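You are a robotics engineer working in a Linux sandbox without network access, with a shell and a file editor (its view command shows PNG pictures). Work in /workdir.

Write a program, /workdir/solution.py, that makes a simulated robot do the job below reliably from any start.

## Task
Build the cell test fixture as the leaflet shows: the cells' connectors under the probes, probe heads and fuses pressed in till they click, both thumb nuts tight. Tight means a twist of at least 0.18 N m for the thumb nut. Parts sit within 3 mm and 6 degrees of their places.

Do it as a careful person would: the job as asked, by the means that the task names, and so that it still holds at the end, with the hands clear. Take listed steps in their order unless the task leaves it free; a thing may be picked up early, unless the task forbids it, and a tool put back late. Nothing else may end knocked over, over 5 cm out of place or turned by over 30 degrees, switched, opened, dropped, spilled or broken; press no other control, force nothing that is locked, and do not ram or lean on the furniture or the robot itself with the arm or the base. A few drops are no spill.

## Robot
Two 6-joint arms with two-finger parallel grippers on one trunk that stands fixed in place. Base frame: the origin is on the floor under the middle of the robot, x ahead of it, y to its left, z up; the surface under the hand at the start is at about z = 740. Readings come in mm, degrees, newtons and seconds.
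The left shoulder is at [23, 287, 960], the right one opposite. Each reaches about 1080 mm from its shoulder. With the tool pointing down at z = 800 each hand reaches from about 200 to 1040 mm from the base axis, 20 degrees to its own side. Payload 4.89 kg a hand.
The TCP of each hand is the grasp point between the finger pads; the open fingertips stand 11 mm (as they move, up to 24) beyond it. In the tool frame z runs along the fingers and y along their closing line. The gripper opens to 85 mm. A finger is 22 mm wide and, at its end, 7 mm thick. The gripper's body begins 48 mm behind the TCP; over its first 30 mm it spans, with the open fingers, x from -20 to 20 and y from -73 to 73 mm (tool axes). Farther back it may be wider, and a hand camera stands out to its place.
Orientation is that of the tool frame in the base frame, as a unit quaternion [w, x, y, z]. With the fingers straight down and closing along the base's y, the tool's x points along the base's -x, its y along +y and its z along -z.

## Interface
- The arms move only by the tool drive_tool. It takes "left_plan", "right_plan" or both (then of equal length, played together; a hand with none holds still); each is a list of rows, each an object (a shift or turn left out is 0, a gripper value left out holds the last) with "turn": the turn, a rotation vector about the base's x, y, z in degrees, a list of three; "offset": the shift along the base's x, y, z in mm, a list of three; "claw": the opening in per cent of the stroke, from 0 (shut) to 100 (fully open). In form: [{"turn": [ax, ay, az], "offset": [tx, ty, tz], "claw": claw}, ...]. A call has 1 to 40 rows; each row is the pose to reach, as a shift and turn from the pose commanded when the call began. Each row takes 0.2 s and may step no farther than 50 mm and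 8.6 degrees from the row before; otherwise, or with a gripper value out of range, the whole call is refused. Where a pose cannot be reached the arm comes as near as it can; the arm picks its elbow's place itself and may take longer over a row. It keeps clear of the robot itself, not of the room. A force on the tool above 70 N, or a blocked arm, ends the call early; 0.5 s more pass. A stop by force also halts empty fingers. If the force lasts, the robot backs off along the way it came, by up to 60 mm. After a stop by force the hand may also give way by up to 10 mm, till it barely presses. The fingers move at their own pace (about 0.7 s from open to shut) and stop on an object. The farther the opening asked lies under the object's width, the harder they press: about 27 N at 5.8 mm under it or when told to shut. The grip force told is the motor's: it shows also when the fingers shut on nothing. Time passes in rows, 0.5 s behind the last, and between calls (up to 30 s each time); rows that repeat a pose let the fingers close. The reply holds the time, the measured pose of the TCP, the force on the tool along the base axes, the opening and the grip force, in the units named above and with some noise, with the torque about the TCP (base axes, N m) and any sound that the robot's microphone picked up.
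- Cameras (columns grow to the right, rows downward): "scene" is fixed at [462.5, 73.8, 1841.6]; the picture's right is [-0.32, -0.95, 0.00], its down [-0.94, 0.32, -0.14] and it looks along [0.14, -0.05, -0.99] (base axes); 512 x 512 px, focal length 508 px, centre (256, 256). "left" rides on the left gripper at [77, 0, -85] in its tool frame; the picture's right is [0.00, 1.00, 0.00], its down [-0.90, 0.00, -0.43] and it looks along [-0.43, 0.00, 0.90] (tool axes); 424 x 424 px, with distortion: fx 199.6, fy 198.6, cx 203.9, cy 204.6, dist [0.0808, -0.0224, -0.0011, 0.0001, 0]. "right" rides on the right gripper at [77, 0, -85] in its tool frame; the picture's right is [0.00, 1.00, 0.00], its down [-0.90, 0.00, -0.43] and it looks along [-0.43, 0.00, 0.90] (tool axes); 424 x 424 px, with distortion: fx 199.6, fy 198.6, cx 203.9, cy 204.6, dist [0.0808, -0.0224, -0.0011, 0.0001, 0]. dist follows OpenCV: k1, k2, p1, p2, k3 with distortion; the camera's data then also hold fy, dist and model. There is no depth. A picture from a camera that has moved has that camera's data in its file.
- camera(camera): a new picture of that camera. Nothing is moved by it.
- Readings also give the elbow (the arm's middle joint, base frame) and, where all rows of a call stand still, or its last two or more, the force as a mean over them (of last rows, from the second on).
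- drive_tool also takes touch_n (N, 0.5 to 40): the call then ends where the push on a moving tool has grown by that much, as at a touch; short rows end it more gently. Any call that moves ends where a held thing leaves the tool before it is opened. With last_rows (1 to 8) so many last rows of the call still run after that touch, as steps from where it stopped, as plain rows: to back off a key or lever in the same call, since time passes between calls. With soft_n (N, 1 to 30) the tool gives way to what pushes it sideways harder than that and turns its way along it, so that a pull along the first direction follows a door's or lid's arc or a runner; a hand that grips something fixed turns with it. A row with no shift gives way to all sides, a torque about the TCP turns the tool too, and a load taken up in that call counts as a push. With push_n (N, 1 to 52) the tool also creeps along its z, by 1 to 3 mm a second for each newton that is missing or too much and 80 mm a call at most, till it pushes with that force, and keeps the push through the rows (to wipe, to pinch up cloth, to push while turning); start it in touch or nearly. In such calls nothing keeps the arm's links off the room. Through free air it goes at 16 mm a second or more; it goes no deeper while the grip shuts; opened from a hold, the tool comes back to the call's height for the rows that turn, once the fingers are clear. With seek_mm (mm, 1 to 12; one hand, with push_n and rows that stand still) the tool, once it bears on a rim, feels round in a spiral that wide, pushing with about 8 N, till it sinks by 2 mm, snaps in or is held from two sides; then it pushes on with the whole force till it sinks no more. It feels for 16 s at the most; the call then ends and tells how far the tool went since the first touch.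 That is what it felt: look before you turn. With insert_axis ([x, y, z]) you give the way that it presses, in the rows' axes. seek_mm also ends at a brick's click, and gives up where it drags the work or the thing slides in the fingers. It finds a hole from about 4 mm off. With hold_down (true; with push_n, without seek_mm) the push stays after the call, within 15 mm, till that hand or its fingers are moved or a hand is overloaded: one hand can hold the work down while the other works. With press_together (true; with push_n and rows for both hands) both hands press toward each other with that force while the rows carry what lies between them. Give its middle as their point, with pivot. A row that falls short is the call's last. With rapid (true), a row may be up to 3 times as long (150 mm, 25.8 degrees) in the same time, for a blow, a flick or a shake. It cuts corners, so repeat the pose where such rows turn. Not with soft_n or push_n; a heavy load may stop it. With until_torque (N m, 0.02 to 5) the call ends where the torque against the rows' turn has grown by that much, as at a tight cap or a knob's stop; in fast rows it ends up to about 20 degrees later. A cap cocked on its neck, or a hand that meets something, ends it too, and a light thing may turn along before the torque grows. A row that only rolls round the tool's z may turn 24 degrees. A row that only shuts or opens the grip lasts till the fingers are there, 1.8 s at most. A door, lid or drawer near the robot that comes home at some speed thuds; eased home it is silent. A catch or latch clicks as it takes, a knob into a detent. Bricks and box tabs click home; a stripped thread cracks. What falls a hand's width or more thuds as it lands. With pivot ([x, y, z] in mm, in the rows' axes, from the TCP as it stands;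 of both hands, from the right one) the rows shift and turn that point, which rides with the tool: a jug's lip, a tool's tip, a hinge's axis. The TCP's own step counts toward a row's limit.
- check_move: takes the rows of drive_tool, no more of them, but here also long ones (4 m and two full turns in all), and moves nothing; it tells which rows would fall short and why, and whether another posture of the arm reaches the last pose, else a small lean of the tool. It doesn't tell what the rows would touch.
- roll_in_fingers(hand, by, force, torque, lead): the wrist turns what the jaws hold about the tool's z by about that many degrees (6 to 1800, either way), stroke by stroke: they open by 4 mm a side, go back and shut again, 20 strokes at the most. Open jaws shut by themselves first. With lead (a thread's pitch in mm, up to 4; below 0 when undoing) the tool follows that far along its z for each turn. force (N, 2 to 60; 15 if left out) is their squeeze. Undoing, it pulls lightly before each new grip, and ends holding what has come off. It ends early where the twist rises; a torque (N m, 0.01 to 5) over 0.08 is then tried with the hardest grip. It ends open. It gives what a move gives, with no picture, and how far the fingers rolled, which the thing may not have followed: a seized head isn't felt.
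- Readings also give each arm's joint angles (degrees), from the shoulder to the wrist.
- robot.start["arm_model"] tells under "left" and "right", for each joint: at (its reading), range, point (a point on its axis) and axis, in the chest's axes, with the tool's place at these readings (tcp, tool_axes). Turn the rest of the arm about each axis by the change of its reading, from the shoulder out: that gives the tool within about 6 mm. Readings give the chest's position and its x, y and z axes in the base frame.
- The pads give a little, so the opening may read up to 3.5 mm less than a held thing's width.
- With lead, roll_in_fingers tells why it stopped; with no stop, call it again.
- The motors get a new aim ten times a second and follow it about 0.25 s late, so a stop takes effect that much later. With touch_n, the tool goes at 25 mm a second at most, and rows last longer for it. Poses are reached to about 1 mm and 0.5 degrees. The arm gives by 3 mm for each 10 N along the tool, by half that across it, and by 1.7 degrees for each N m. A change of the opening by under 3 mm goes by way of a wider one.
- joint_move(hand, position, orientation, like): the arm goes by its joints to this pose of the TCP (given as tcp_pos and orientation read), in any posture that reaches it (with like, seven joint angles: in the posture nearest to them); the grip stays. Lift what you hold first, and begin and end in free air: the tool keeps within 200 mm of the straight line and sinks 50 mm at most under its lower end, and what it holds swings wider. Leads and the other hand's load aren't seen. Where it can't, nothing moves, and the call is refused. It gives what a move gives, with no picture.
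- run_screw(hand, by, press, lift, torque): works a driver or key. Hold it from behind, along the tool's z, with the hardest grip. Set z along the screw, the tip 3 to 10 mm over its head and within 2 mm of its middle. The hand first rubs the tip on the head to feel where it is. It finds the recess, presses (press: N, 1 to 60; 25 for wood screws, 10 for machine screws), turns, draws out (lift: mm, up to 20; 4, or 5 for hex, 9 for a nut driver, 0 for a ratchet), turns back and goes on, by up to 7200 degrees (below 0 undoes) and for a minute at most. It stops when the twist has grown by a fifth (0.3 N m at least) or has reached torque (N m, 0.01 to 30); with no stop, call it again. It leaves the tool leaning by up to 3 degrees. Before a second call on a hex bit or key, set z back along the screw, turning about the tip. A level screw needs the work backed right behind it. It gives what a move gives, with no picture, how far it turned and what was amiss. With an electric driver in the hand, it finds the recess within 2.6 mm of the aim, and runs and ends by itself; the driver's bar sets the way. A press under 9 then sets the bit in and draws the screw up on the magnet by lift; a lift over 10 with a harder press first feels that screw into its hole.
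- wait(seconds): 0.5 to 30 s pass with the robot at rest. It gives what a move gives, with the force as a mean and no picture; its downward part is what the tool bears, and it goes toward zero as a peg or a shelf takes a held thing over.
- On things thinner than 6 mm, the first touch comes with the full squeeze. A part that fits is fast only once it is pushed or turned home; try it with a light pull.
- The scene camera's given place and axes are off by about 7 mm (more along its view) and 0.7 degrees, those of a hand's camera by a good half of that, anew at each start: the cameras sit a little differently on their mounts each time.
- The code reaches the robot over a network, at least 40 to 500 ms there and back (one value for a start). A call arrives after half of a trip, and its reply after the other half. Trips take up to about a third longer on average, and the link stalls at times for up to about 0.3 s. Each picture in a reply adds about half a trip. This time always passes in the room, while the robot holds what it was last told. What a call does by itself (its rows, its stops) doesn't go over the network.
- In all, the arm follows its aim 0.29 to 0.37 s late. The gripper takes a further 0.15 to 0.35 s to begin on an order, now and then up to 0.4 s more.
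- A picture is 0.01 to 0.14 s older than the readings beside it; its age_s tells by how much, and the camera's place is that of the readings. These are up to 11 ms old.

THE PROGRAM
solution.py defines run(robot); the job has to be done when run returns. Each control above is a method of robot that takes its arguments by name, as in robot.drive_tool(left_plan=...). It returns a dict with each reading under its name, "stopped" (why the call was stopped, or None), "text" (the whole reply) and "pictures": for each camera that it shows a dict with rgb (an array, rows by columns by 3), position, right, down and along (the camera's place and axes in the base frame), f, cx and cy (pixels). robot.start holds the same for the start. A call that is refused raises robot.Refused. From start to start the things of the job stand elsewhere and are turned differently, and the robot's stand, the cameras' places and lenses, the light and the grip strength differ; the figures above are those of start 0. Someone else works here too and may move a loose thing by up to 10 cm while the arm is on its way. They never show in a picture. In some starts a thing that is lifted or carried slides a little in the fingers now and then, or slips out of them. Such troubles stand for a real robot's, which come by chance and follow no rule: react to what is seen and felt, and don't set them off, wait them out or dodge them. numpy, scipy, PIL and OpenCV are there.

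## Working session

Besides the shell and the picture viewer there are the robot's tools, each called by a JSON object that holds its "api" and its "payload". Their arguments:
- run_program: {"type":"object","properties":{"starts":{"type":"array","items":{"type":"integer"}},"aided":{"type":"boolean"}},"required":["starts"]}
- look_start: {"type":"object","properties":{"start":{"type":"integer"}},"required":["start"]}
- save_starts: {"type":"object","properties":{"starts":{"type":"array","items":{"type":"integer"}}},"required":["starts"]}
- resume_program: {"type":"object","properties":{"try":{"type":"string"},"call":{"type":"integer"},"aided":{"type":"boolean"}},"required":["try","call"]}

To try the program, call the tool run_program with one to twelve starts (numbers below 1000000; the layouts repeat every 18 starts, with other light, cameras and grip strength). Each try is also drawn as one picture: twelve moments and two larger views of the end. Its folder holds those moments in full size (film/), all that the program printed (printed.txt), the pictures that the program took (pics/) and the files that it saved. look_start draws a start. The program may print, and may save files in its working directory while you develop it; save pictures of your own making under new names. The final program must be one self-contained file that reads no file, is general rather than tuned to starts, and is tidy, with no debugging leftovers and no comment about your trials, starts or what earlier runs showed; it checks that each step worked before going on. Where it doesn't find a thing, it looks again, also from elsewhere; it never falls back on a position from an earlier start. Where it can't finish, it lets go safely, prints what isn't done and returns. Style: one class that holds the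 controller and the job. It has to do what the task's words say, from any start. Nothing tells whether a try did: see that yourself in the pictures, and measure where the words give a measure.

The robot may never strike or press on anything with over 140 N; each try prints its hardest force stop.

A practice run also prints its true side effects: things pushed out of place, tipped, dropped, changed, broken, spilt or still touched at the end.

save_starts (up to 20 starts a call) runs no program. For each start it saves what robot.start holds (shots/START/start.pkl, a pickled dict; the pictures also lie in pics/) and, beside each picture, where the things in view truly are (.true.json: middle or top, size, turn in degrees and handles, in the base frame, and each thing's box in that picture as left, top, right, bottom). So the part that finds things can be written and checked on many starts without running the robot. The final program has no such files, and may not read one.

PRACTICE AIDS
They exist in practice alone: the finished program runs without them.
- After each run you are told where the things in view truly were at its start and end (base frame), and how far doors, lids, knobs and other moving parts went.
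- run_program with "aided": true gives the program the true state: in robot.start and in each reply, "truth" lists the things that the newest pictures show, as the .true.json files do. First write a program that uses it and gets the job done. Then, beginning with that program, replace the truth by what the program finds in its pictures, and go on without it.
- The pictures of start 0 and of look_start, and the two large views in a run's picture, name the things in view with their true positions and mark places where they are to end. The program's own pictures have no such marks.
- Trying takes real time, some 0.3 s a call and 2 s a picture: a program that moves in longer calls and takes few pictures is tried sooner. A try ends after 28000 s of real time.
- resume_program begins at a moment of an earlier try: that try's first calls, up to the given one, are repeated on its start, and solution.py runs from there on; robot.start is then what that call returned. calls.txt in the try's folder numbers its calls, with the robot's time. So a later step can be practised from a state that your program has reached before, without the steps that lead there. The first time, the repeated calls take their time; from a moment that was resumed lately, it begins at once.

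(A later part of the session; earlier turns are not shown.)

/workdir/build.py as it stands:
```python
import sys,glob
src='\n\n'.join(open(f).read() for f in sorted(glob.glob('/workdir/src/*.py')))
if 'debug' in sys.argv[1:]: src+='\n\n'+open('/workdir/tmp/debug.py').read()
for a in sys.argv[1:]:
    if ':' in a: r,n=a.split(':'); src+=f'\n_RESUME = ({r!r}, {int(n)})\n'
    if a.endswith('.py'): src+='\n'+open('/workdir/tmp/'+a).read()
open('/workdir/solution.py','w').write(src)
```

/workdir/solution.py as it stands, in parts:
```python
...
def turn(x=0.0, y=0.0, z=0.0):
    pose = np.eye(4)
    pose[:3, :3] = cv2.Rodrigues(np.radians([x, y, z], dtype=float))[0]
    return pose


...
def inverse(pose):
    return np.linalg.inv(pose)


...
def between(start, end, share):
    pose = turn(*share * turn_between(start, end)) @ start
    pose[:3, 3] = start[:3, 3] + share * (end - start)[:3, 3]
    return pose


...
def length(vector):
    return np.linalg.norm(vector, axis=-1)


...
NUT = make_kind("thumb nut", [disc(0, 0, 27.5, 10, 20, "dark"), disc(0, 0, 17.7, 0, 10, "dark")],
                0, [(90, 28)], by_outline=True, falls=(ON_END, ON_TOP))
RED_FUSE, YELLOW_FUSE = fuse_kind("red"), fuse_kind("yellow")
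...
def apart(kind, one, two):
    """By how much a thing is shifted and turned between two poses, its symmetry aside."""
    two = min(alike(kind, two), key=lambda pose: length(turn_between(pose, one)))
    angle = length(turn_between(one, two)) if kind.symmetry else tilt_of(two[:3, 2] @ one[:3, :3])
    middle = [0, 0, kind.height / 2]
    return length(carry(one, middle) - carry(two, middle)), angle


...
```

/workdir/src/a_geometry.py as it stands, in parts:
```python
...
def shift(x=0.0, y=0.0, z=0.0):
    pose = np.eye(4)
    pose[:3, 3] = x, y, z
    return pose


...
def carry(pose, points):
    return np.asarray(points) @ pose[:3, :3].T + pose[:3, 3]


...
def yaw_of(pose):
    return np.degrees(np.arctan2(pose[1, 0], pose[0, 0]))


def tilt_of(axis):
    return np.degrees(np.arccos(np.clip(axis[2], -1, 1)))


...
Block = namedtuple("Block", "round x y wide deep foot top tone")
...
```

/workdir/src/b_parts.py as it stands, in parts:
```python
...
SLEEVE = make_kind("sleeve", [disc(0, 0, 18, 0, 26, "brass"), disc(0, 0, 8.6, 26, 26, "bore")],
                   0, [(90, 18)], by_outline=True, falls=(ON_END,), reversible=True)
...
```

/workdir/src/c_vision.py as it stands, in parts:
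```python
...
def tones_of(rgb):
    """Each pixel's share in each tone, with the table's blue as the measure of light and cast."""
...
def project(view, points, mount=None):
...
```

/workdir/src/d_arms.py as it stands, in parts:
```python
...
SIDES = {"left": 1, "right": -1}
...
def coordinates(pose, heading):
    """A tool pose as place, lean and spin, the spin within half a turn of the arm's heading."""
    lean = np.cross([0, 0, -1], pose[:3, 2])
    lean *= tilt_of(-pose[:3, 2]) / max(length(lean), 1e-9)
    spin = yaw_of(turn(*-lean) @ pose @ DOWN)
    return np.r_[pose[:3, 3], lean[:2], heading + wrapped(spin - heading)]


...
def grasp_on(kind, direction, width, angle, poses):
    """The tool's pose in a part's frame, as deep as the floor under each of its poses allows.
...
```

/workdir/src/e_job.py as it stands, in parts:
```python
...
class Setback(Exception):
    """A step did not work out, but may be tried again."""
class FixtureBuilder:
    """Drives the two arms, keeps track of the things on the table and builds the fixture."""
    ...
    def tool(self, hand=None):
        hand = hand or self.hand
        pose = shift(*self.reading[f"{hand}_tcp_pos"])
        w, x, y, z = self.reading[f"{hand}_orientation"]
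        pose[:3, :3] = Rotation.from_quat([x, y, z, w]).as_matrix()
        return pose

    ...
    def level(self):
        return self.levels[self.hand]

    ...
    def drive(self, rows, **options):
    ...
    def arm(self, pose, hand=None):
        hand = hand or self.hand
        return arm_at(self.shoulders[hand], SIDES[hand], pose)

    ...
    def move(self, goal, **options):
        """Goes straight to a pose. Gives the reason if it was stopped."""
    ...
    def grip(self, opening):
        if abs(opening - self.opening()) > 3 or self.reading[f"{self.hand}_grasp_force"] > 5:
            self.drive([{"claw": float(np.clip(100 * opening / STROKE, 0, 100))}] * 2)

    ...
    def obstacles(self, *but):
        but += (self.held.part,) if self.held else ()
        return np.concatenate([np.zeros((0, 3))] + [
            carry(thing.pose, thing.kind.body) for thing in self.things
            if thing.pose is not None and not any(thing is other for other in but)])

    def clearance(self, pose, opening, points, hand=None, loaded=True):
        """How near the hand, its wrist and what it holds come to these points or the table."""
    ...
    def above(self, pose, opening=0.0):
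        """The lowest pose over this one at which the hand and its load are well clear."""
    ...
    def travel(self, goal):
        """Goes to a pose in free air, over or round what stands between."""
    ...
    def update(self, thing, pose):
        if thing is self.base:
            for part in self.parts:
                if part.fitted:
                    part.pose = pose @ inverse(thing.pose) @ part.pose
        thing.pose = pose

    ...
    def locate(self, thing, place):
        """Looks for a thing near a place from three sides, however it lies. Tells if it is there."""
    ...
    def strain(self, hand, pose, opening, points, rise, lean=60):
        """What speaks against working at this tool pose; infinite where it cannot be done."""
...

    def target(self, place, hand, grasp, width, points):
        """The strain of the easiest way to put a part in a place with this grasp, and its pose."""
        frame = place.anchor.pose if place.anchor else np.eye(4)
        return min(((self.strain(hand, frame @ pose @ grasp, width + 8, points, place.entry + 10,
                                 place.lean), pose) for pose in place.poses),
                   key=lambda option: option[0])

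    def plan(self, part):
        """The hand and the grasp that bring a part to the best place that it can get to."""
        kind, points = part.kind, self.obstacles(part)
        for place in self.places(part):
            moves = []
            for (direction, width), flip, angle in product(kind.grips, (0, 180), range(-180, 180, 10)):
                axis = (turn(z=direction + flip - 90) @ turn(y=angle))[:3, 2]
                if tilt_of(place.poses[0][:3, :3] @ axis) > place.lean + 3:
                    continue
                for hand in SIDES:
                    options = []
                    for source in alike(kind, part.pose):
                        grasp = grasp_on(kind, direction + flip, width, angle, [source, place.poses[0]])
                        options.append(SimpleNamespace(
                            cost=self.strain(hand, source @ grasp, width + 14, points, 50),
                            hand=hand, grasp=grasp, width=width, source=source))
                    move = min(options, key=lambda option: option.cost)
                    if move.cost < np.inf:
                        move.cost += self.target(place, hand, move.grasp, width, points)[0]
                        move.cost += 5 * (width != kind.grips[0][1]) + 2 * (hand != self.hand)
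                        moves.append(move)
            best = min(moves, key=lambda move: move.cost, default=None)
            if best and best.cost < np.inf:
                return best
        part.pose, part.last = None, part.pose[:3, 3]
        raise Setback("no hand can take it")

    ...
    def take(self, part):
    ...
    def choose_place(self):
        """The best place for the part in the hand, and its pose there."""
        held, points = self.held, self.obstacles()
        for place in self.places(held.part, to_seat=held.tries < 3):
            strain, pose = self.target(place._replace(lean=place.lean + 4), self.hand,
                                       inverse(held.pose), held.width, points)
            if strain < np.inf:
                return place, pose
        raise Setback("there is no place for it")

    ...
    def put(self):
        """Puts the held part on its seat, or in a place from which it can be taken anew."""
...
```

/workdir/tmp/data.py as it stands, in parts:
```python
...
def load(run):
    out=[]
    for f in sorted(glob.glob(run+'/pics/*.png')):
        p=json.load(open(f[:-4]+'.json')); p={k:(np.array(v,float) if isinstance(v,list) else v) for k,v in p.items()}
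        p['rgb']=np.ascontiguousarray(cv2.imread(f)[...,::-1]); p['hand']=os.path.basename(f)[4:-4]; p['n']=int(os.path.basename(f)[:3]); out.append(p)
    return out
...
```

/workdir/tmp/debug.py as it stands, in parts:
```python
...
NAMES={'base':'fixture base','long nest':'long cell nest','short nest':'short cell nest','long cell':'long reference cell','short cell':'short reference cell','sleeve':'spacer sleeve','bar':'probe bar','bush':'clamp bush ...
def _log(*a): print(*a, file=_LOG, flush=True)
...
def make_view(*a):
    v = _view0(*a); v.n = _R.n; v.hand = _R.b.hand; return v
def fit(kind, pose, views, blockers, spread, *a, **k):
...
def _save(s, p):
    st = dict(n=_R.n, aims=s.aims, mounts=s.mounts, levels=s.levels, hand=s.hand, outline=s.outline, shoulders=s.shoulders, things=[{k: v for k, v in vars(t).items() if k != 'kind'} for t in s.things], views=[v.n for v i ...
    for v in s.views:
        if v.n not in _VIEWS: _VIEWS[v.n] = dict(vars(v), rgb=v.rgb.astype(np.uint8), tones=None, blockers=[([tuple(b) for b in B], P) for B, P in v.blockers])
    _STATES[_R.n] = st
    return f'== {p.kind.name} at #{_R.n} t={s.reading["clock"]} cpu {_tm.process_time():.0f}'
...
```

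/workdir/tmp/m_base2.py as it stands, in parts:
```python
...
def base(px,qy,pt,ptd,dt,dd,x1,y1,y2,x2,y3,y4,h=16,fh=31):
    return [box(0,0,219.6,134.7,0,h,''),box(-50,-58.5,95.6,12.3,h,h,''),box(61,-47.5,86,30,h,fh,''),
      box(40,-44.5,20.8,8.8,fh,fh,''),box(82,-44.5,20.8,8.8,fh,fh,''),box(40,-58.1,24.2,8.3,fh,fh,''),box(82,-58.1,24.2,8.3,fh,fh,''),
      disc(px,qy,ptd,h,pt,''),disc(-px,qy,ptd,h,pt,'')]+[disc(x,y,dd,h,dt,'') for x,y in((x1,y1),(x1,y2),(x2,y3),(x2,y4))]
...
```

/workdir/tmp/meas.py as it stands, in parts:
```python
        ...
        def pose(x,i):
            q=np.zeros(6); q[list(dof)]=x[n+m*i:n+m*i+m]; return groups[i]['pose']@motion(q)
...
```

View /workdir/tmp/b.png

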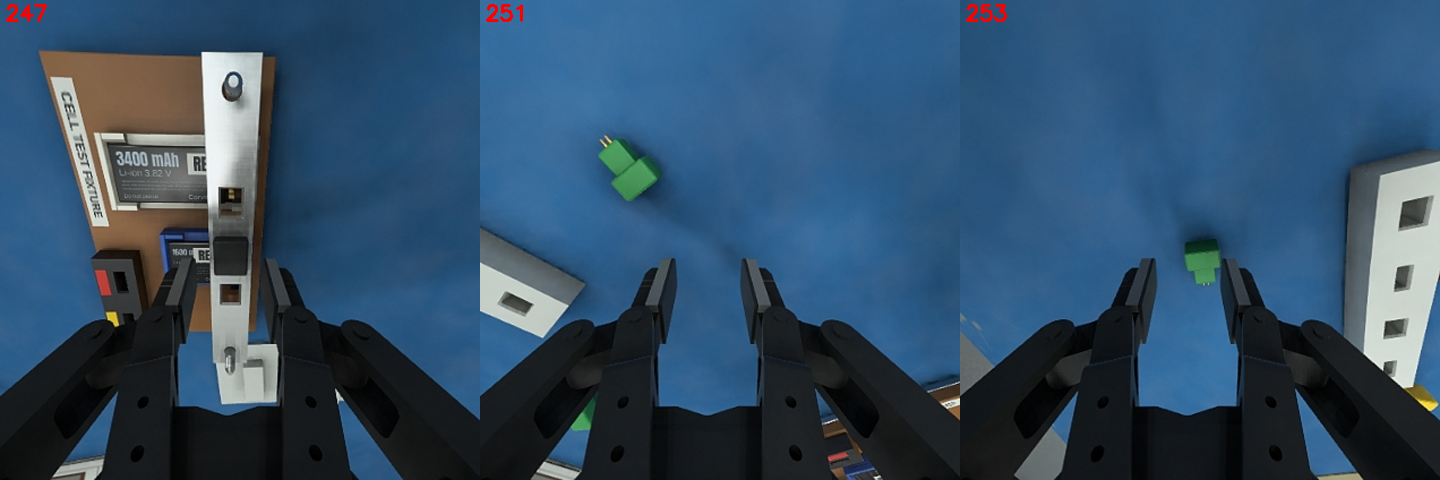

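View /workdir/tmp/a.png

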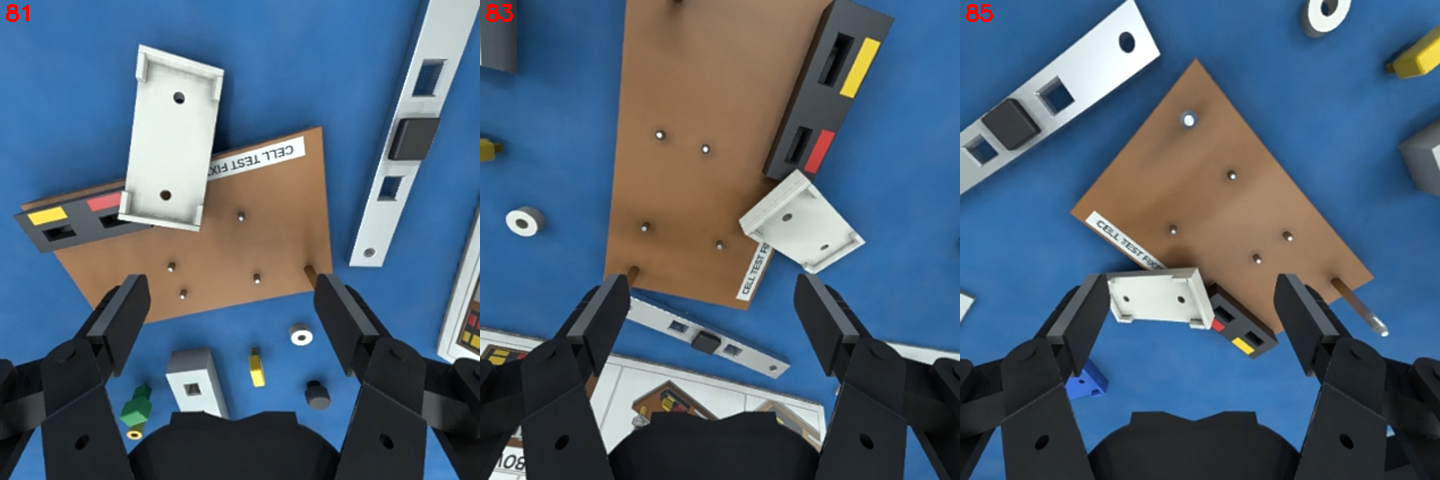

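```bash
cd /workdir && cat > tmp/off.py <<'E'
"""Offline helpers: load the sources and a saved state."""
import glob,pickle,sys,os,json
exec('\n\n'.join(open(f).read() for f in sorted(glob.glob('/workdir/src/*.py'))))
def load_state(run,n):
    states,views=pickle.load(open(f'/workdir/runs/{run}/states.pkl','rb')); st=states[n]
    start=pickle.load(open('/workdir/shots/0/start.pkl','rb'))
    s=FixtureBuilder(SimpleNamespace(start=start))
    for k in ('aims','mounts','levels','hand','outline','shoulders'): setattr(s,k,st[k])
    for t,d in zip(s.things,st['things']): vars(t).update(d)
    s.views=[SimpleNamespace(**dict(views[n],rgb=views[n]['rgb'].astype(np.float32),tones=tones_of(views[n]['rgb'].astype(np.float32)),blockers=[([Block(*b) for b in B],P) for B,P in views[n]['blockers']])) for n in st['views']]
    return s
def r(v,n=1): return ','.join(f'{x:.{n}f}' for x in np.ravel(v))
def p(q): return 'None' if q is None else f'({r(q[:3,3])} y{yaw_of(q):.1f} t{tilt_of(q[:3,2]):.1f})'
E
cat > tmp/t_s5.py <<'E'
exec(open('/workdir/tmp/off.py').read())
s=load_state('012_start5',161); part=s.parts[3]; pts=s.obstacles(part)
print(p(s.leaflet.pose),p(s.base.pose),s.shoulders)
for hand in SIDES:
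  for flip in (0,180):
    for ang in range(-30,31,10):
        g=grasp_on(part.kind,90+flip,37.8,ang,[np.eye(4)]); T=s.base.pose@part.seat@g; arm=s.arm(T,hand)
        gaps={t.kind.name:round(s.clearance(shift(z=3)@T,45.8,carry(t.pose,t.kind.body),hand),1) for t in s.things if t is not part and t.pose is not None}
        k=min(gaps,key=gaps.get)
        print(hand,flip,ang,'spare %.0f spin %.0f'%(arm.spare,coordinates(T,arm.heading)[5]-arm.heading),k,gaps[k],s.strain(hand,T,45.8,pts,15,20))
E
python3 tmp/t_s5.py
```

```text
(1019.1,221.4,740.0 y0.0 t0.0) (782.8,203.7,740.1 y78.0 t0.0) {'left': array([ 60.1, 420.2, 959.9]), 'right': array([  60.1, -419.8,  959.9])}
left 0 -30 spare 41 spin 174 short nest 3.7 inf
left 0 -20 spare 89 spin 173 short nest 3.9 inf
left 0 -10 spare 137 spin 173 short nest 4.2 inf
left 0 0 spare 185 spin 173 short nest 3.8 inf
left 0 10 spare 230 spin 172 short nest 4.2 inf
left 0 20 spare 271 spin 171 short nest 3.9 inf
left 0 30 spare 306 spin 171 short nest 3.7 inf
left 180 -30 spare 306 spin -9 short nest 3.7 inf
left 180 -20 spare 271 spin -9 short nest 3.9 35.349477278888536
left 180 -10 spare 230 spin -8 short nest 4.2 24.139670854259247
left 180 0 spare 185 spin -7 short nest 3.8 15.888658120239292
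left 180 10 spare 137 spin -7 short nest 4.2 24.135773115964497
left 180 20 spare 89 spin -7 short nest 3.9 35.34164186134584
left 180 30 spare 41 spin -6 short nest 3.7 inf
right 0 -30 spare -135 spin 138 short nest 3.7 inf
right 0 -20 spare -104 spin 137 short nest 3.9 inf
right 0 -10 spare -75 spin 135 short nest 4.2 inf
right 0 0 spare -47 spin 133 short nest 3.8 inf
right 0 10 spare -22 spin 131 short nest 4.2 inf
right 0 20 spare 1 spin 129 short nest 3.9 inf
right 0 30 spare 19 spin 127 short nest 3.7 inf
right 180 -30 spare 19 spin -53 short nest 3.7 inf
right 180 -20 spare 1 spin -51 short nest 3.9 inf
right 180 -10 spare -22 spin -49 short nest 4.2 inf
right 180 0 spare -47 spin -47 short nest 3.8 inf
right 180 10 spare -75 spin -45 short nest 4.2 inf
right 180 20 spare -104 spin -43 short nest 3.9 inf
right 180 30 spare -135 spin -42 short nest 3.7 inf
```

```bash
cd /workdir && python3 - <<'E'
import re
s=open('src/e_job.py').read()
old=s[s.index('    def target(self'):s.index('    def plan(self')]
new='''    def target(self, part, place, hand, grasp, width, points):
        """The strain of the easiest way to put a part in a place with this grasp, and its pose.

        On the table it is best turned as it will be on its seat.
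        """
        options = []
        for pose in place.poses:
            placed = place.anchor.pose @ pose if place.anchor else pose
            strain = self.strain(hand, placed @ grasp, width + 8, points, place.entry + 10, place.lean)
            if not place.anchor:
                strain += 0.2 * apart(part.kind, placed, self.base.pose @ part.seat)[1]
            options.append((strain, pose))
        return min(options, key=lambda option: option[0])

'''
s=s.replace(old,new).replace('self.target(place, hand, move.grasp','self.target(part, place, hand, move.grasp').replace('self.target(place._replace','self.target(held.part, place._replace')
open('src/e_job.py','w').write(s)
E
cat >> tmp/debug.py <<'E'
_CASES = []
_lr0 = FixtureBuilder.look_round
def _lr(s, place, stations):
    views = _lr0(s, place, stations)
    _CASES.append(dict(n=_R.n, place=place, part=getattr(s, '_cur', None), level=s.level(), outline=s.outline, truth=[v.truth for v in views], things=[{k: v for k, v in vars(t).items() if k != 'kind'} for t in s.things],
        views=[dict(vars(v), rgb=v.rgb.astype(np.uint8), tones=None, mount=v.mount.copy(), blockers=[([tuple(b) for b in B], P) for B, P in v.blockers]) for v in views]))
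    _pk.dump(_CASES, open('cases.pkl', 'wb'))
    return views
FixtureBuilder.look_round = _lr
_in0 = FixtureBuilder.install
def _in(s, part):
    s._cur = [t is part for t in s.things].index(True); return _in0(s, part)
FixtureBuilder.install = _in
E
sed -i "s/v.hand = _R.b.hand; return v/v.hand = _R.b.hand; v.truth = _R.truth; return v/" tmp/debug.py
cat > tmp/drop.py <<'E'
_align0 = FixtureBuilder.align
def _align(s, place, pose):
    part = s.held.part
    rng = np.random.default_rng(int(abs(s.tool()[:3, 3].sum()) * 10))
    if not getattr(part, 'dropped', 0) and place.anchor is s.base:
        part.dropped = 1
        goal, start = s.above(place.anchor.pose @ pose @ inverse(s.held.pose)), s.tool()
        way = (goal - start)[:3, 3] * [1, 1, 0]; d = length(way)
        back = rng.choice([rng.uniform(15, 60), rng.uniform(40, 140), rng.uniform(15, max(d, 16))])
        mid = between(start, goal, max(0, 1 - back / d)); mid[2, 3] = goal[2, 3]
        s.travel(s.above(mid)); s.held = None
        s.drive([{'offset': (way / d * k).tolist(), 'claw': 100} for k in (5, 15, 25)]); s.aims[s.hand] = s.tool()
        part.pose, part.last = None, s.tool()[:3, 3]
        _log(f'DROP {part.kind.name} back {back:.0f}')
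        raise Setback('dropped')
    return _align0(s, place, pose)
FixtureBuilder.align = _align
E
cat > tmp/dropdata.py <<'E'
exec_drop = True
FixtureBuilder.tighten = lambda s: True
def _install(s, part):
    s._cur = [t is part for t in s.things].index(True); _log(_save(s, part)); seeks = 0
    for _ in range(5):
        try:
            if not s.held:
                if part.pose is None:
                    seeks += 1
                    if seeks > 1 or part.last is None or not s.locate(part, part.last): break
                    if part.kind in (NUT, RED_FUSE, YELLOW_FUSE) and part.pose[2, 2] > .9: break
                s.take(part)
            s.put()
        except (Setback, s.robot.Refused) as e: _log('   setback', e)
        if part.fitted: return
    _log('SKIP', part.kind.name); part.fitted = True
    if s.held: s.held = None; s.grip(60)
    if part.pose is None:
        c = [t for t in _R.truth if t['name'] == NAMES.get(part.kind.name, part.kind.name)]
        if c and part.last is not None:
            t = min(c, key=lambda t: length(t['centre'] - part.last)); part.pose = shift(*t['centre']) @ turn(z=t['yaw']) @ shift(z=-part.kind.height / 2)
FixtureBuilder.install = _install
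E
python3 build.py debug drop.py dropdata.py && python3 -c "
import ast,pickle;ast.parse(open('solution.py').read())
s=pickle.load(open('shots/0/start.pkl','rb'));print(s['arm_model']['left']['range'])"
```

```text
[[-170.0, 170.0], [-95.0, 112.0], [0.0, 0.0], [2.0, 164.0], [-66.0, 273.0], [-170.0, 170.0], [-175.0, 175.0]]
```

{"api": "run_program", "payload": {"starts": [1,4,6,7,9,10], "aided": true}}

```text
start 1: the program ran to its end; ended at 1579 s after 756 calls; force stops 0; side effects: none; picture: runs/013_start1/film.png
truly, at the start (base frame, mm): fixture base middle [651.0, 126.0, 776.0], turned 80.0 degrees; long cell nest middle [1048.0, 385.0, 747.0], turned 22.0 degrees; long reference cell middle [884.0, 433.0, 756.0], turned 4.0 degrees; short cell nest middle [625.0, 347.0, 747.0], turned -76.0 degrees; short reference cell middle [890.0, 347.0, 756.0], turned 4.0 degrees; probe bar middle [884.0, 100.0, 749.0], turned -86.0 degrees; spacer sleeve middle [895.0, -66.0, 753.0], turned -75.0 degrees; clamp bush middle [620.0, -244.0, 745.0], turned -21.0 degrees; spacer sleeve middle [736.0, -43.0, 753.0], turned 119.0 degrees; clamp bush middle [841.0, -204.0, 745.0], turned 124.0 degrees; thumb nut middle [967.0, -299.0, 750.0], turned 77.0 degrees; probe head middle [845.0, -100.0, 759.0], turned -71.0 degrees; thumb nut middle [659.0, -338.0, 750.0], turned 22.0 degrees; probe head middle [789.0, 49.0, 759.0], turned -121.0 degrees; red fuse plug middle [971.0, -171.0, 755.0], turned 55.0 degrees; yellow fuse plug middle [677.0, -228.0, 755.0], turned 61.0 degrees
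truly, at the end (base frame, mm): fixture base middle [651.0, 126.0, 776.0], turned 80.0 degrees; long cell nest middle [1048.0, 385.0, 747.0], turned 22.0 degrees; long reference cell middle [890.0, 413.0, 753.0], turned 4.0 degrees; short cell nest middle [547.0, -72.0, 747.0], turned 90.0 degrees; short reference cell middle [618.0, 139.0, 765.0], turned 170.0 degrees; probe bar middle [741.0, 119.0, 749.0], turned -99.0 degrees; spacer sleeve middle [639.0, 206.0, 771.0], turned -64.0 degrees; clamp bush middle [625.0, 222.0, 788.0], turned 148.0 degrees; spacer sleeve middle [624.0, 28.0, 771.0], turned 80.0 degrees; clamp bush middle [593.0, 45.0, 763.0], turned 23.0 degrees; thumb nut middle [513.0, 47.0, 750.0], turned 119.0 degrees; probe head middle [615.0, 204.0, 771.0], turned -158.0 degrees; thumb nut middle [602.0, 4.0, 750.0], turned 49.0 degrees; probe head middle [537.0, 112.0, 750.0], turned -100.0 degrees; red fuse plug middle [726.0, 128.0, 760.0], turned 81.0 degrees; yellow fuse plug middle [710.0, 199.0, 776.0], turned -100.0 degrees

start 4: the program ran to its end; ended at 1434 s after 683 calls; force stops 0; side effects: none; picture: runs/013_start4/film.png
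truly, at the start (base frame, mm): fixture base middle [703.0, 140.0, 776.0], turned -90.0 degrees; long cell nest middle [625.0, 314.0, 747.0], turned 72.0 degrees; long reference cell middle [763.0, 480.0, 756.0], turned 1.0 degrees; short cell nest middle [644.0, 456.0, 747.0], turned 113.0 degrees; short reference cell middle [765.0, 394.0, 756.0], turned 1.0 degrees; probe bar middle [822.0, 74.0, 749.0], turned -89.0 degrees; spacer sleeve middle [603.0, 21.0, 753.0], turned -148.0 degrees; clamp bush middle [797.0, -275.0, 745.0], turned 64.0 degrees; spacer sleeve middle [544.0, -61.0, 753.0], turned 119.0 degrees; clamp bush middle [715.0, -190.0, 745.0], turned 164.0 degrees; thumb nut middle [712.0, -56.0, 750.0], turned 74.0 degrees; probe head middle [696.0, -136.0, 759.0], turned -23.0 degrees; thumb nut middle [742.0, -317.0, 750.0], turned 133.0 degrees; probe head middle [582.0, -288.0, 759.0], turned -63.0 degrees; red fuse plug middle [894.0, -117.0, 755.0], turned 73.0 degrees; yellow fuse plug middle [819.0, -251.0, 755.0], turned 115.0 degrees
truly, at the end (base frame, mm): fixture base middle [703.0, 140.0, 776.0], turned -90.0 degrees; long cell nest middle [712.0, 185.0, 765.0], turned 90.0 degrees; long reference cell middle [482.0, 41.0, 742.0], turned 0.0 degrees; short cell nest middle [724.0, 135.0, 769.0], turned 90.0 degrees; short reference cell middle [452.0, -110.0, 742.0], turned 0.0 degrees; probe bar middle [785.0, 106.0, 749.0], turned -90.0 degrees; spacer sleeve middle [720.0, 192.0, 780.0], turned 131.0 degrees; clamp bush middle [738.0, 161.0, 775.0], turned 169.0 degrees; spacer sleeve middle [692.0, -44.0, 753.0], turned 154.0 degrees; clamp bush middle [745.0, 229.0, 763.0], turned 56.0 degrees; thumb nut middle [725.0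, -14.0, 750.0], turned 77.0 degrees; probe head middle [718.0, 17.0, 753.0], turned -162.0 degrees; thumb nut middle [688.0, 288.0, 750.0], turned 114.0 degrees; probe head middle [737.0, 185.0, 780.0], turned 171.0 degrees; red fuse plug middle [826.0, -51.0, 755.0], turned 78.0 degrees; yellow fuse plug middle [658.0, 58.0, 776.0], turned 89.0 degrees

start 6: the program ran to its end; ended at 1330 s after 628 calls; force stops 0; side effects: none; picture: runs/013_start6/film.png
truly, at the start (base frame, mm): fixture base middle [573.0, 33.0, 776.0], turned 92.0 degrees; long cell nest middle [567.0, 316.0, 747.0], turned -4.0 degrees; long reference cell middle [822.0, 298.0, 756.0], turned -3.0 degrees; short cell nest middle [612.0, 199.0, 747.0], turned 6.0 degrees; short reference cell middle [817.0, 212.0, 756.0], turned -3.0 degrees; probe bar middle [840.0, 12.0, 749.0], turned -90.0 degrees; spacer sleeve middle [651.0, -149.0, 753.0], turned 142.0 degrees; clamp bush middle [800.0, -340.0, 745.0], turned -166.0 degrees; spacer sleeve middle [776.0, -257.0, 753.0], turned 165.0 degrees; clamp bush middle [794.0, -155.0, 745.0], turned -139.0 degrees; thumb nut middle [764.0, -447.0, 750.0], turned 143.0 degrees; probe head middle [775.0, 56.0, 759.0], turned -129.0 degrees; thumb nut middle [754.0, -105.0, 750.0], turned 8.0 degrees; probe head middle [689.0, 29.0, 759.0], turned -25.0 degrees; red fuse plug middle [832.0, -392.0, 755.0], turned -166.0 degrees; yellow fuse plug middle [579.0, -135.0, 755.0], turned 10.0 degrees
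truly, at the end (base frame, mm): fixture base middle [572.0, 33.0, 776.0], turned 92.0 degrees; long cell nest middle [564.0, -12.0, 765.0], turned -88.0 degrees; long reference cell middle [563.0, -12.0, 769.0], turned -178.0 degrees; short cell nest middle [548.0, 55.0, 765.0], turned -89.0 degrees; short reference cell middle [781.0, 178.0, 746.0], turned -40.0 degrees; probe bar middle [530.0, 32.0, 793.0], turned -88.0 degrees; clamp bush middle [528.0, 122.0, 799.0], turned -115.0 degrees; clamp bush middle [532.0, -59.0, 799.0], turned -170.0 degrees; thumb nut middle [588.0, -28.0, 782.0], turned 166.0 degrees; probe head middle [531.0, -2.0, 791.0], turned -88.0 degrees; thumb nut middle [585.0, -68.0, 768.0], turned -2.0 degrees; probe head middle [574.0, 127.0, 768.0], turned -105.0 degrees; red fuse plug middle [635.0, 36.0, 773.0], turned -96.0 degrees; yellow fuse plug middle [579.0, 104.0, 771.0], turned -174.0 degrees; parts holder middle [649.0, -285.0, 753.0], turned -89.0 degrees

start 7: the program did not end by itself; ended at 490 s after 247 calls; force stops 0; side effects: none; picture: runs/013_start7/film.png
truly, at the start (base frame, mm): fixture base middle [564.0, 70.0, 776.0], turned -178.0 degrees; long cell nest middle [631.0, 402.0, 747.0], turned -149.0 degrees; long reference cell middle [758.0, 349.0, 756.0], turned -3.0 degrees; short cell nest middle [469.0, 227.0, 747.0], turned -165.0 degrees; short reference cell middle [754.0, 264.0, 756.0], turned -3.0 degrees; probe bar middle [755.0, -53.0, 749.0], turned -97.0 degrees; spacer sleeve middle [757.0, 84.0, 753.0], turned -19.0 degrees; clamp bush middle [655.0, -178.0, 745.0], turned 115.0 degrees; spacer sleeve middle [681.0, -91.0, 753.0], turned 118.0 degrees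; clamp bush middle [935.0, -298.0, 745.0], turned 62.0 degrees; thumb nut middle [825.0, -287.0, 750.0], turned 15.0 degrees; probe head middle [791.0, -417.0, 759.0], turned -126.0 degrees; thumb nut middle [681.0, -38.0, 750.0], turned -160.0 degrees; probe head middle [748.0, -203.0, 759.0], turned -157.0 degrees; red fuse plug middle [700.0, 45.0, 755.0], turned -72.0 degrees; yellow fuse plug middle [737.0, -366.0, 755.0], turned 66.0 degrees
truly, at the end (base frame, mm): fixture base middle [564.0, 70.0, 776.0], turned -178.0 degrees; long cell nest middle [609.0, 63.0, 765.0], turned -178.0 degrees; long reference cell middle [541.0, 60.0, 771.0], turned -87.0 degrees; short cell nest middle [492.0, 151.0, 767.0], turned -178.0 degrees; short reference cell middle [616.0, 167.0, 752.0], turned -69.0 degrees; probe bar middle [755.0, -53.0, 749.0], turned -97.0 degrees; spacer sleeve middle [500.0, 10.0, 766.0], turned -27.0 degrees; clamp bush middle [655.0, -178.0, 745.0], turned 115.0 degrees; spacer sleeve middle [681.0, -91.0, 753.0], turned 118.0 degrees; clamp bush middle [935.0, -298.0, 745.0], turned 62.0 degrees; thumb nut middle [825.0, -287.0, 750.0], turned 15.0 degrees; probe head middle [791.0, -417.0, 759.0], turned -126.0 degrees; thumb nut middle [681.0, -38.0, 750.0], turned -160.0 degrees; probe head middle [748.0, -203.0, 759.0], turned -157.0 degrees; red fuse plug middle [700.0, 45.0, 755.0], turned -72.0 degrees; yellow fuse plug middle [737.0, -366.0, 755.0], turned 66.0 degrees

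start 9: the program ran to its end; ended at 1313 s after 621 calls; force stops 0; side effects: none; picture: runs/013_start9/film.png
truly, at the start (base frame, mm): fixture base middle [628.0, 246.0, 776.0], turned -168.0 degrees; long cell nest middle [899.0, 547.0, 747.0], turned -93.0 degrees; long reference cell middle [864.0, 433.0, 756.0], turned -1.0 degrees; short cell nest middle [568.0, 394.0, 747.0], turned -77.0 degrees; short reference cell middle [863.0, 347.0, 756.0], turned -1.0 degrees; probe bar middle [866.0, 180.0, 749.0], turned -115.0 degrees; spacer sleeve middle [710.0, 50.0, 753.0], turned -129.0 degrees; clamp bush middle [552.0, -20.0, 745.0], turned -91.0 degrees; spacer sleeve middle [811.0, -108.0, 753.0], turned 139.0 degrees; clamp bush middle [916.0, 34.0, 745.0], turned 67.0 degrees; thumb nut middle [759.0, 109.0, 750.0], turned 29.0 degrees; probe head middle [755.0, -247.0, 759.0], turned 87.0 degrees; thumb nut middle [826.0, -159.0, 750.0], turned 61.0 degrees; probe head middle [745.0, -306.0, 759.0], turned 21.0 degrees; red fuse plug middle [899.0, -51.0, 755.0], turned -126.0 degrees; yellow fuse plug middle [751.0, -50.0, 755.0], turned 0.0 degrees
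truly, at the end (base frame, mm): fixture base middle [628.0, 246.0, 776.0], turned -168.0 degrees; long cell nest middle [803.0, 407.0, 750.0], turned -135.0 degrees; long reference cell middle [745.0, 321.0, 742.0], turned -79.0 degrees; short cell nest middle [589.0, 334.0, 757.0], turned -96.0 degrees; short reference cell middle [820.0, 325.0, 751.0], turned -30.0 degrees; probe bar middle [638.0, 205.0, 785.0], turned -168.0 degrees; clamp bush middle [549.0, 185.0, 799.0], turned -159.0 degrees; clamp bush middle [726.0, 223.0, 799.0], turned -127.0 degrees; thumb nut middle [746.0, 154.0, 750.0], turned 42.0 degrees; probe head middle [748.0, -79.0, 750.0], turned 140.0 degrees; thumb nut middle [628.0, 87.0, 750.0], turned 96.0 degrees; probe head middle [564.0, 79.0, 750.0], turned 0.0 degrees; red fuse plug middle [580.0, 281.0, 776.0], turned 13.0 degrees; yellow fuse plug middle [552.0, 238.0, 773.0], turned 1.0 degrees

start 10: the program ran to its end; ended at 1797 s after 722 calls; force stops 0; side effects: none; picture: runs/013_start10/film.png
truly, at the start (base frame, mm): fixture base middle [803.0, 140.0, 776.0], turned -90.0 degrees; long cell nest middle [738.0, 325.0, 747.0], turned -148.0 degrees; long reference cell middle [943.0, 426.0, 756.0], turned -9.0 degrees; short cell nest middle [620.0, 79.0, 747.0], turned 104.0 degrees; short reference cell middle [929.0, 341.0, 756.0], turned -9.0 degrees; probe bar middle [943.0, 107.0, 749.0], turned 113.0 degrees; spacer sleeve middle [647.0, 167.0, 753.0], turned -1.0 degrees; clamp bush middle [821.0, -173.0, 745.0], turned -50.0 degrees; spacer sleeve middle [838.0, -50.0, 753.0], turned 94.0 degrees; clamp bush middle [819.0, -103.0, 745.0], turned -69.0 degrees; thumb nut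 middle [582.0, -57.0, 750.0], turned 62.0 degrees; probe head middle [926.0, -190.0, 759.0], turned -12.0 degrees; thumb nut middle [674.0, -33.0, 750.0], turned -49.0 degrees; probe head middle [835.0, -246.0, 759.0], turned -101.0 degrees; red fuse plug middle [667.0, -227.0, 755.0], turned -84.0 degrees; yellow fuse plug middle [794.0, -296.0, 755.0], turned 111.0 degrees
truly, at the end (base frame, mm): fixture base middle [801.0, 138.0, 776.0], turned -91.0 degrees; long cell nest middle [813.0, 174.0, 770.0], turned -76.0 degrees; long reference cell middle [932.0, 381.0, 746.0], turned -6.0 degrees; short cell nest middle [825.0, 114.0, 765.0], turned 88.0 degrees; short reference cell middle [865.0, 156.0, 774.0], turned -2.0 degrees; probe bar middle [843.0, 136.0, 783.0], turned 89.0 degrees; spacer sleeve middle [777.0, 205.0, 771.0], turned -45.0 degrees; clamp bush middle [846.0, 226.0, 795.0], turned -174.0 degrees; spacer sleeve middle [841.0, 46.0, 771.0], turned 80.0 degrees; clamp bush middle [841.0, 46.0, 799.0], turned -7.0 degrees; thumb nut middle [814.0, 147.0, 783.0], turned 81.0 degrees; probe head middle [887.0, 23.0, 753.0], turned 53.0 degrees; thumb nut middle [841.0, 47.0, 822.0], turned -179.0 degrees; probe head middle [787.0, 108.0, 777.0], turned -92.0 degrees; red fuse plug middle [755.0, 99.0, 776.0], turned 88.0 degrees; yellow fuse plug middle [723.0, 3.0, 746.0], turned 49.0 degrees
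```

```bash
cd /workdir; tail -5 runs/013_start7/printed.txt | cut -c1-300; tail -4 runs/013_start7/log.txt | cut -c1-200; tail -2 runs/013_start7/calls.txt | cut -c1-200; for s in 1 4 6 7 9 10; do echo "--- $s"; grep -E '^DROP|LOCATE|SKIP|setback|left the' runs/013_start$s/log.txt | grep -v 'setback dropped' | sed -e 's/.*left the tool.*/SLIP/' -e 's/  LOCATE//' -e 's/([^)]* t\([0-9]*\).[0-9])/t\1/' -e 's/ yaw [-0-9.]*//' -e 's/   setback/!/' -e 's/ back [0-9]*//' -e 's/DROP /\n/' | tr '\n' ' ' | sed 's/  \([a-z]\)/\n\1/g' | cut -c1-175; echo; done
```

```text
    search sleeve span 130 0.21 (496.3,105.1,780.1 y-15.6 t86.6)
    fit sleeve v[245] (496.9,104.9,780.7 y-17.1 t86.6) sup 0.28 d(tool) -0.78,-0.17,0.17 rot 1.2,-0.0,0.8 err -15.8,92.1,15.5 yaw 0.0 tilt 90
  #246 l driv n2 -17.3,-1.5,-1.3  -> 518.2,108.4,807.4 F 0.1,-0.4,-1.3 T 0.00,0.00,0.01 w 32.4 0.1 
    fit sleeve v[247] (570.8,112.5,780.8 y-25.1 t86.6) sup 0.43 d(tool) -0.37,-0.01,0.94 rot -0.1,0.0,-0.1 err 57.9,101.5,15.6 yaw 0.0 tilt 90
246 490.0 s drive_tool
247 490.0 s camera
--- 1
! no hand can take it  True t0 err 1.4,1.0,0.2 tilt 0 ! no hand can take it SKIP long nest
short nest  True t0 err 0.4,1.5,2.5 tilt 176 ! it does not go in ! it does not go in ! it does not go in SKIP short nest ! it slipped out of the fingers  True t0 err 1.9,2.2,-
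short cell  True t0 err 0.3,1.2,-4.0 tilt 15
sleeve  False None  SKIP sleeve
sleeve  False None  SKIP sleeve ! it slipped out of the fingers  True t0 err 1.2,0.9,0.2 tilt 0 ! no hand can take it SKIP bar
probe head  True t71 err 0.1,0.3,-0.3 tilt 70 ! it does not sit right ! it is not where it was SKIP probe head
probe head  True t90 err 1.9,0.4,0.4 tilt 90 ! it does not sit right ! the fingers did not close on it ! the fingers did not close on it SKIP probe head
bush  True t0 err 1.2,0.2,0.4 tilt 0
bush  True t0 err 0.5,0.7,0.2 tilt 0
thumb nut  True t0 err 0.2,0.9,-0.2 tilt 0 SKIP thumb nut
thumb nut  True t0 err 1.0,0.8,-0.3 tilt 0 SKIP thumb nut
red fuse  True t177 err 2.1,1.0,8.2 tilt 9 ! no hand can take it SKIP red fuse
yellow fuse  True t90 err 0.4,0.9,-0.1 tilt 90 

--- 4
 long nest  True t0 err 0.0,1.2,0.0 tilt 0
short nest  True t0 err -0.6,0.2,-2.3 tilt 11 ! no hand can take it SKIP short nest ! it is not quite where it was SKIP long cell SKIP short cell
sleeve  True t0 err -1.2,1.4,0.5 tilt 0 ! no hand can take it SKIP sleeve
sleeve  True t90 err 1.2,1.2,-4.2 tilt 0 ! it is not quite where it was ! no hand can take it SKIP sleeve
bar  True t0 err -0.8,0.7,-0.1 tilt 0 ! no hand can take it SKIP bar
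probe head  True t90 err -0.4,1.8,0.2 tilt 90 ! no hand can take it SKIP probe head
probe head  True t90 err -2.0,0.7,-0.2 tilt 90 ! no hand can take it SKIP probe head
bush  True t0 err 0.0,1.0,0.3 tilt 0
bush  True t0 err -0.5,1.0,0.2 tilt 0
thumb nut  True t0 err -0.3,1.0,-0.6 tilt 0 SKIP thumb nut
thumb nut  True t0 err 0.3,1.8,-0.7 tilt 0 SKIP thumb nut
red fuse  True t0 err -0.3,0.0,-0.4 tilt 0 SKIP red fuse
yellow fuse  True t180 err 0.0,0.6,0.2 tilt 180 

--- 6
 long nest  True t5 err -1.4,1.0,-6.1 tilt 10 ! it is not quite where it was
short nest  True t0 err -0.9,-0.0,-3.1 tilt 10
long cell  True t0 err 0.3,-0.4,-3.4 tilt 5 SLIP ! it slipped out of the fingers  True t0 err -1.0,-0.4,0.0 tilt 180 ! the fingers did not close on it ! the fingers did not cl
sleeve  False None  SKIP sleeve
sleeve  True t90 err -0.5,0.7,0.5 tilt 90
bar  True t0 err -1.3,0.8,-0.4 tilt 0
probe head  True t90 err -1.2,0.2,-0.8 tilt 90 ! no hand can take it SKIP probe head
probe head  True t90 err -0.5,0.4,-0.8 tilt 90
bush  True t0 err -0.6,0.1,-0.1 tilt 0
bush  True t0 err -0.4,0.5,0.0 tilt 0
thumb nut  True t0 err -0.8,-0.2,-1.6 tilt 0 SKIP thumb nut
thumb nut  True t0 err -1.1,-0.0,-0.7 tilt 0 SKIP thumb nut
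red fuse  True t0 err -0.7,-0.5,-1.1 tilt 0 SKIP red fuse ! it is not quite where it was
yellow fuse  True t90 err -1.0,0.1,-0.7 tilt 90 ! no hand can take it SKIP yellow fuse 

--- 7
 long nest  True t10 err -1.8,2.6,-6.3 tilt 13 ! it is not quite where it was
short nest  False None  SKIP short nest
long cell  True t0 err 0.0,-1.5,-0.4 tilt 0 ! it is not quite where it was
short cell  True t7 err -7.1,-118.8,17.1 tilt 17
sleeve  True t93 err 56.9,101.7,14.9 tilt 90 

--- 9
 long nest  False None  SKIP long nest
short nest  True t0 err -0.5,0.6,-8.5 tilt 18 ! no hand can take it SKIP short nest
long cell  True t0 err -1.5,0.5,0.9 tilt 0 ! no hand can take it SKIP long cell ! it is not quite where it was
short cell  True t0 err -73.2,-18.2,-7.4 tilt 17 ! no hand can take it SKIP short cell
sleeve  True t0 err -0.5,-0.4,0.7 tilt 0
sleeve  True t0 err -0.9,-0.5,0.4 tilt 0
bar  True t0 err -1.4,-0.0,7.7 tilt 180
probe head  True t180 err -0.8,-0.2,-0.2 tilt 180 ! no hand can take it SKIP probe head
probe head  True t90 err -0.3,-0.1,-0.0 tilt 90 ! no hand can take it SKIP probe head
bush  True t0 err -0.3,-0.1,0.6 tilt 0
bush  True t0 err -1.2,0.2,0.2 tilt 0
thumb nut  True t0 err -0.6,-0.2,0.0 tilt 0 SKIP thumb nut
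thumb nut  True t0 err -0.3,0.1,-0.6 tilt 0 SKIP thumb nut
red fuse  True t180 err -1.0,-0.0,0.1 tilt 180 ! no hand can take it  True t90 err -0.6,-0.0,-0.1 tilt 90
yellow fuse SKIP yellow fuse 

--- 10
 long nest  True t0 err -0.9,0.3,-0.1 tilt 0
short nest  True t0 err -1.1,-0.8,-4.5 tilt 14
long cell  True t0 err -24.8,20.8,-1.6 tilt 180 ! it is not quite where it was ! no hand can take it SKIP long cell
short cell  True t0 err -1.7,-3.7,-6.0 tilt 42 ! the fingers did not close on it ! it is not quite where it was ! it is not quite where it was ! no hand can take it SKIP short
sleeve  True t0 err -0.9,-0.5,0.2 tilt 0
sleeve  False None  SKIP sleeve
bar  True t0 err -0.5,-0.3,7.4 tilt 180
probe head  True t90 err -0.6,-0.5,-0.2 tilt 90 ! no hand can take it SKIP probe head
probe head  True t90 err -1.1,-0.2,0.3 tilt 90 ! no hand can take it SKIP probe head
bush  True t0 err -1.1,-0.6,0.4 tilt 0
bush  True t0 err -0.6,-0.2,0.4 tilt 180
thumb nut  True t180 err -1.5,-0.7,0.0 tilt 180 ! it does not sit right
thumb nut  True t180 err 1.4,-0.7,4.1 tilt 130 ! it is not where it was SKIP thumb nut
red fuse  True t180 err -0.6,-0.5,-1.0 tilt 180
yellow fuse  True t90 err -0.4,0.3,-0.4 tilt 90 ! no hand can take it SKIP yellow fuse 
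```

```bash
cd /workdir && (dmesg 2>/dev/null | tail -3; cat /sys/fs/cgroup/memory.events /sys/fs/cgroup/memory.peak /sys/fs/cgroup/memory.max 2>/dev/null | tr '\n' ' '); echo; cat >> tmp/off.py <<'E'
NAMES={'base':'fixture base','long nest':'long cell nest','short nest':'short cell nest','long cell':'long reference cell','short cell':'short reference cell','sleeve':'spacer sleeve','bar':'probe bar','bush':'clamp bush','red fuse':'red fuse plug','yellow fuse':'yellow fuse plug'}
_START=pickle.load(open('/workdir/shots/0/start.pkl','rb'))
def case_list(pattern='013_*'):
    out=[]
    for f in sorted(glob.glob(f'/workdir/runs/{pattern}/cases.pkl')):
        seen=set()
        for c in pickle.load(open(f,'rb')):
            if c['part'] is None: continue
            c['name']=f.split('/')[-2].replace('_start','s')+f"#{c['n']}"; c['again']=c['part'] in seen; seen.add(c['part']); out.append(c)
    return out
def open_case(c):
    s=FixtureBuilder(SimpleNamespace(start=_START)); s.outline=c['outline']; s.levels=dict.fromkeys(SIDES,c['level'])
    for t,d in zip(s.things,c['things']): vars(t).update(d)
    views=[SimpleNamespace(**dict(v,rgb=v['rgb'].astype(np.float32),tones=tones_of(v['rgb'].astype(np.float32)),blockers=[([Block(*b) for b in B],P) for B,P in v['blockers']])) for v in c['views']]
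    part=s.things[c['part']]; s.hand=views[0].hand
    cand=[t for T in c['truth'] for t in T if t['name']==NAMES.get(part.kind.name,part.kind.name)]
    others=[carry(t.pose,[0,0,t.kind.height/2]) for t in s.parts if t.kind is part.kind and t is not part and t.pose is not None]
    cand=[t for t in cand if all(length(o-t['centre'])>8 for o in others)]
    true=min(cand,key=lambda t:length(t['centre'][:2]-c['place'][:2]),default=None)
    return s,part,views,true
def crop(view,point,size=150,zoom=1,draw=None):
    im=view.rgb.astype(np.uint8)[...,::-1].copy(); u=project(view,np.array(point,float))
    k=zoom; M=np.array([[k,0,size*k/2-u[0]*k],[0,k,size*k/2-u[1]*k]]); im=cv2.warpAffine(im,M,(int(size*k),)*2,flags=cv2.INTER_CUBIC)
    if draw is not None:
        for q in project(view,draw): cv2.circle(im,tuple(np.round((q*k+M[:,2])*16).astype(int)),6,(255,0,255),-1,cv2.LINE_AA,4)
    return im
def sheet(ims,k,f='/workdir/tmp/a.png'):
    ims=list(ims)
    while len(ims)%k: ims.append(ims[0]*0)
    cv2.imwrite(f,np.vstack([np.hstack(ims[i:i+k]) for i in range(0,len(ims),k)]))
E
cat > tmp/t_cases.py <<'E'
exec(open('/workdir/tmp/off.py').read())
ims=[]; C=case_list(); print(len(C))
for i,c in enumerate(C):
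    s,part,views,true=open_case(c)
    if true is None: print(i,c['name'],part.kind.name,'no truth'); continue
    if part.kind.radius<25 and part.kind is not SLEEVE: continue
    size=200 if part.kind.radius>25 else 100
    v=max(views,key=lambda v:-length(project(v,np.array(true['centre']))-[204,150]))
    im=crop(v,true['centre'],size,180/size); cv2.putText(im,f"{i} t{true['tilt']}",(3,14),0,.5,(0,255,255),1); ims.append(im)
sheet(ims,8)
E
python3 tmp/t_cases.py
```

```text
78
```

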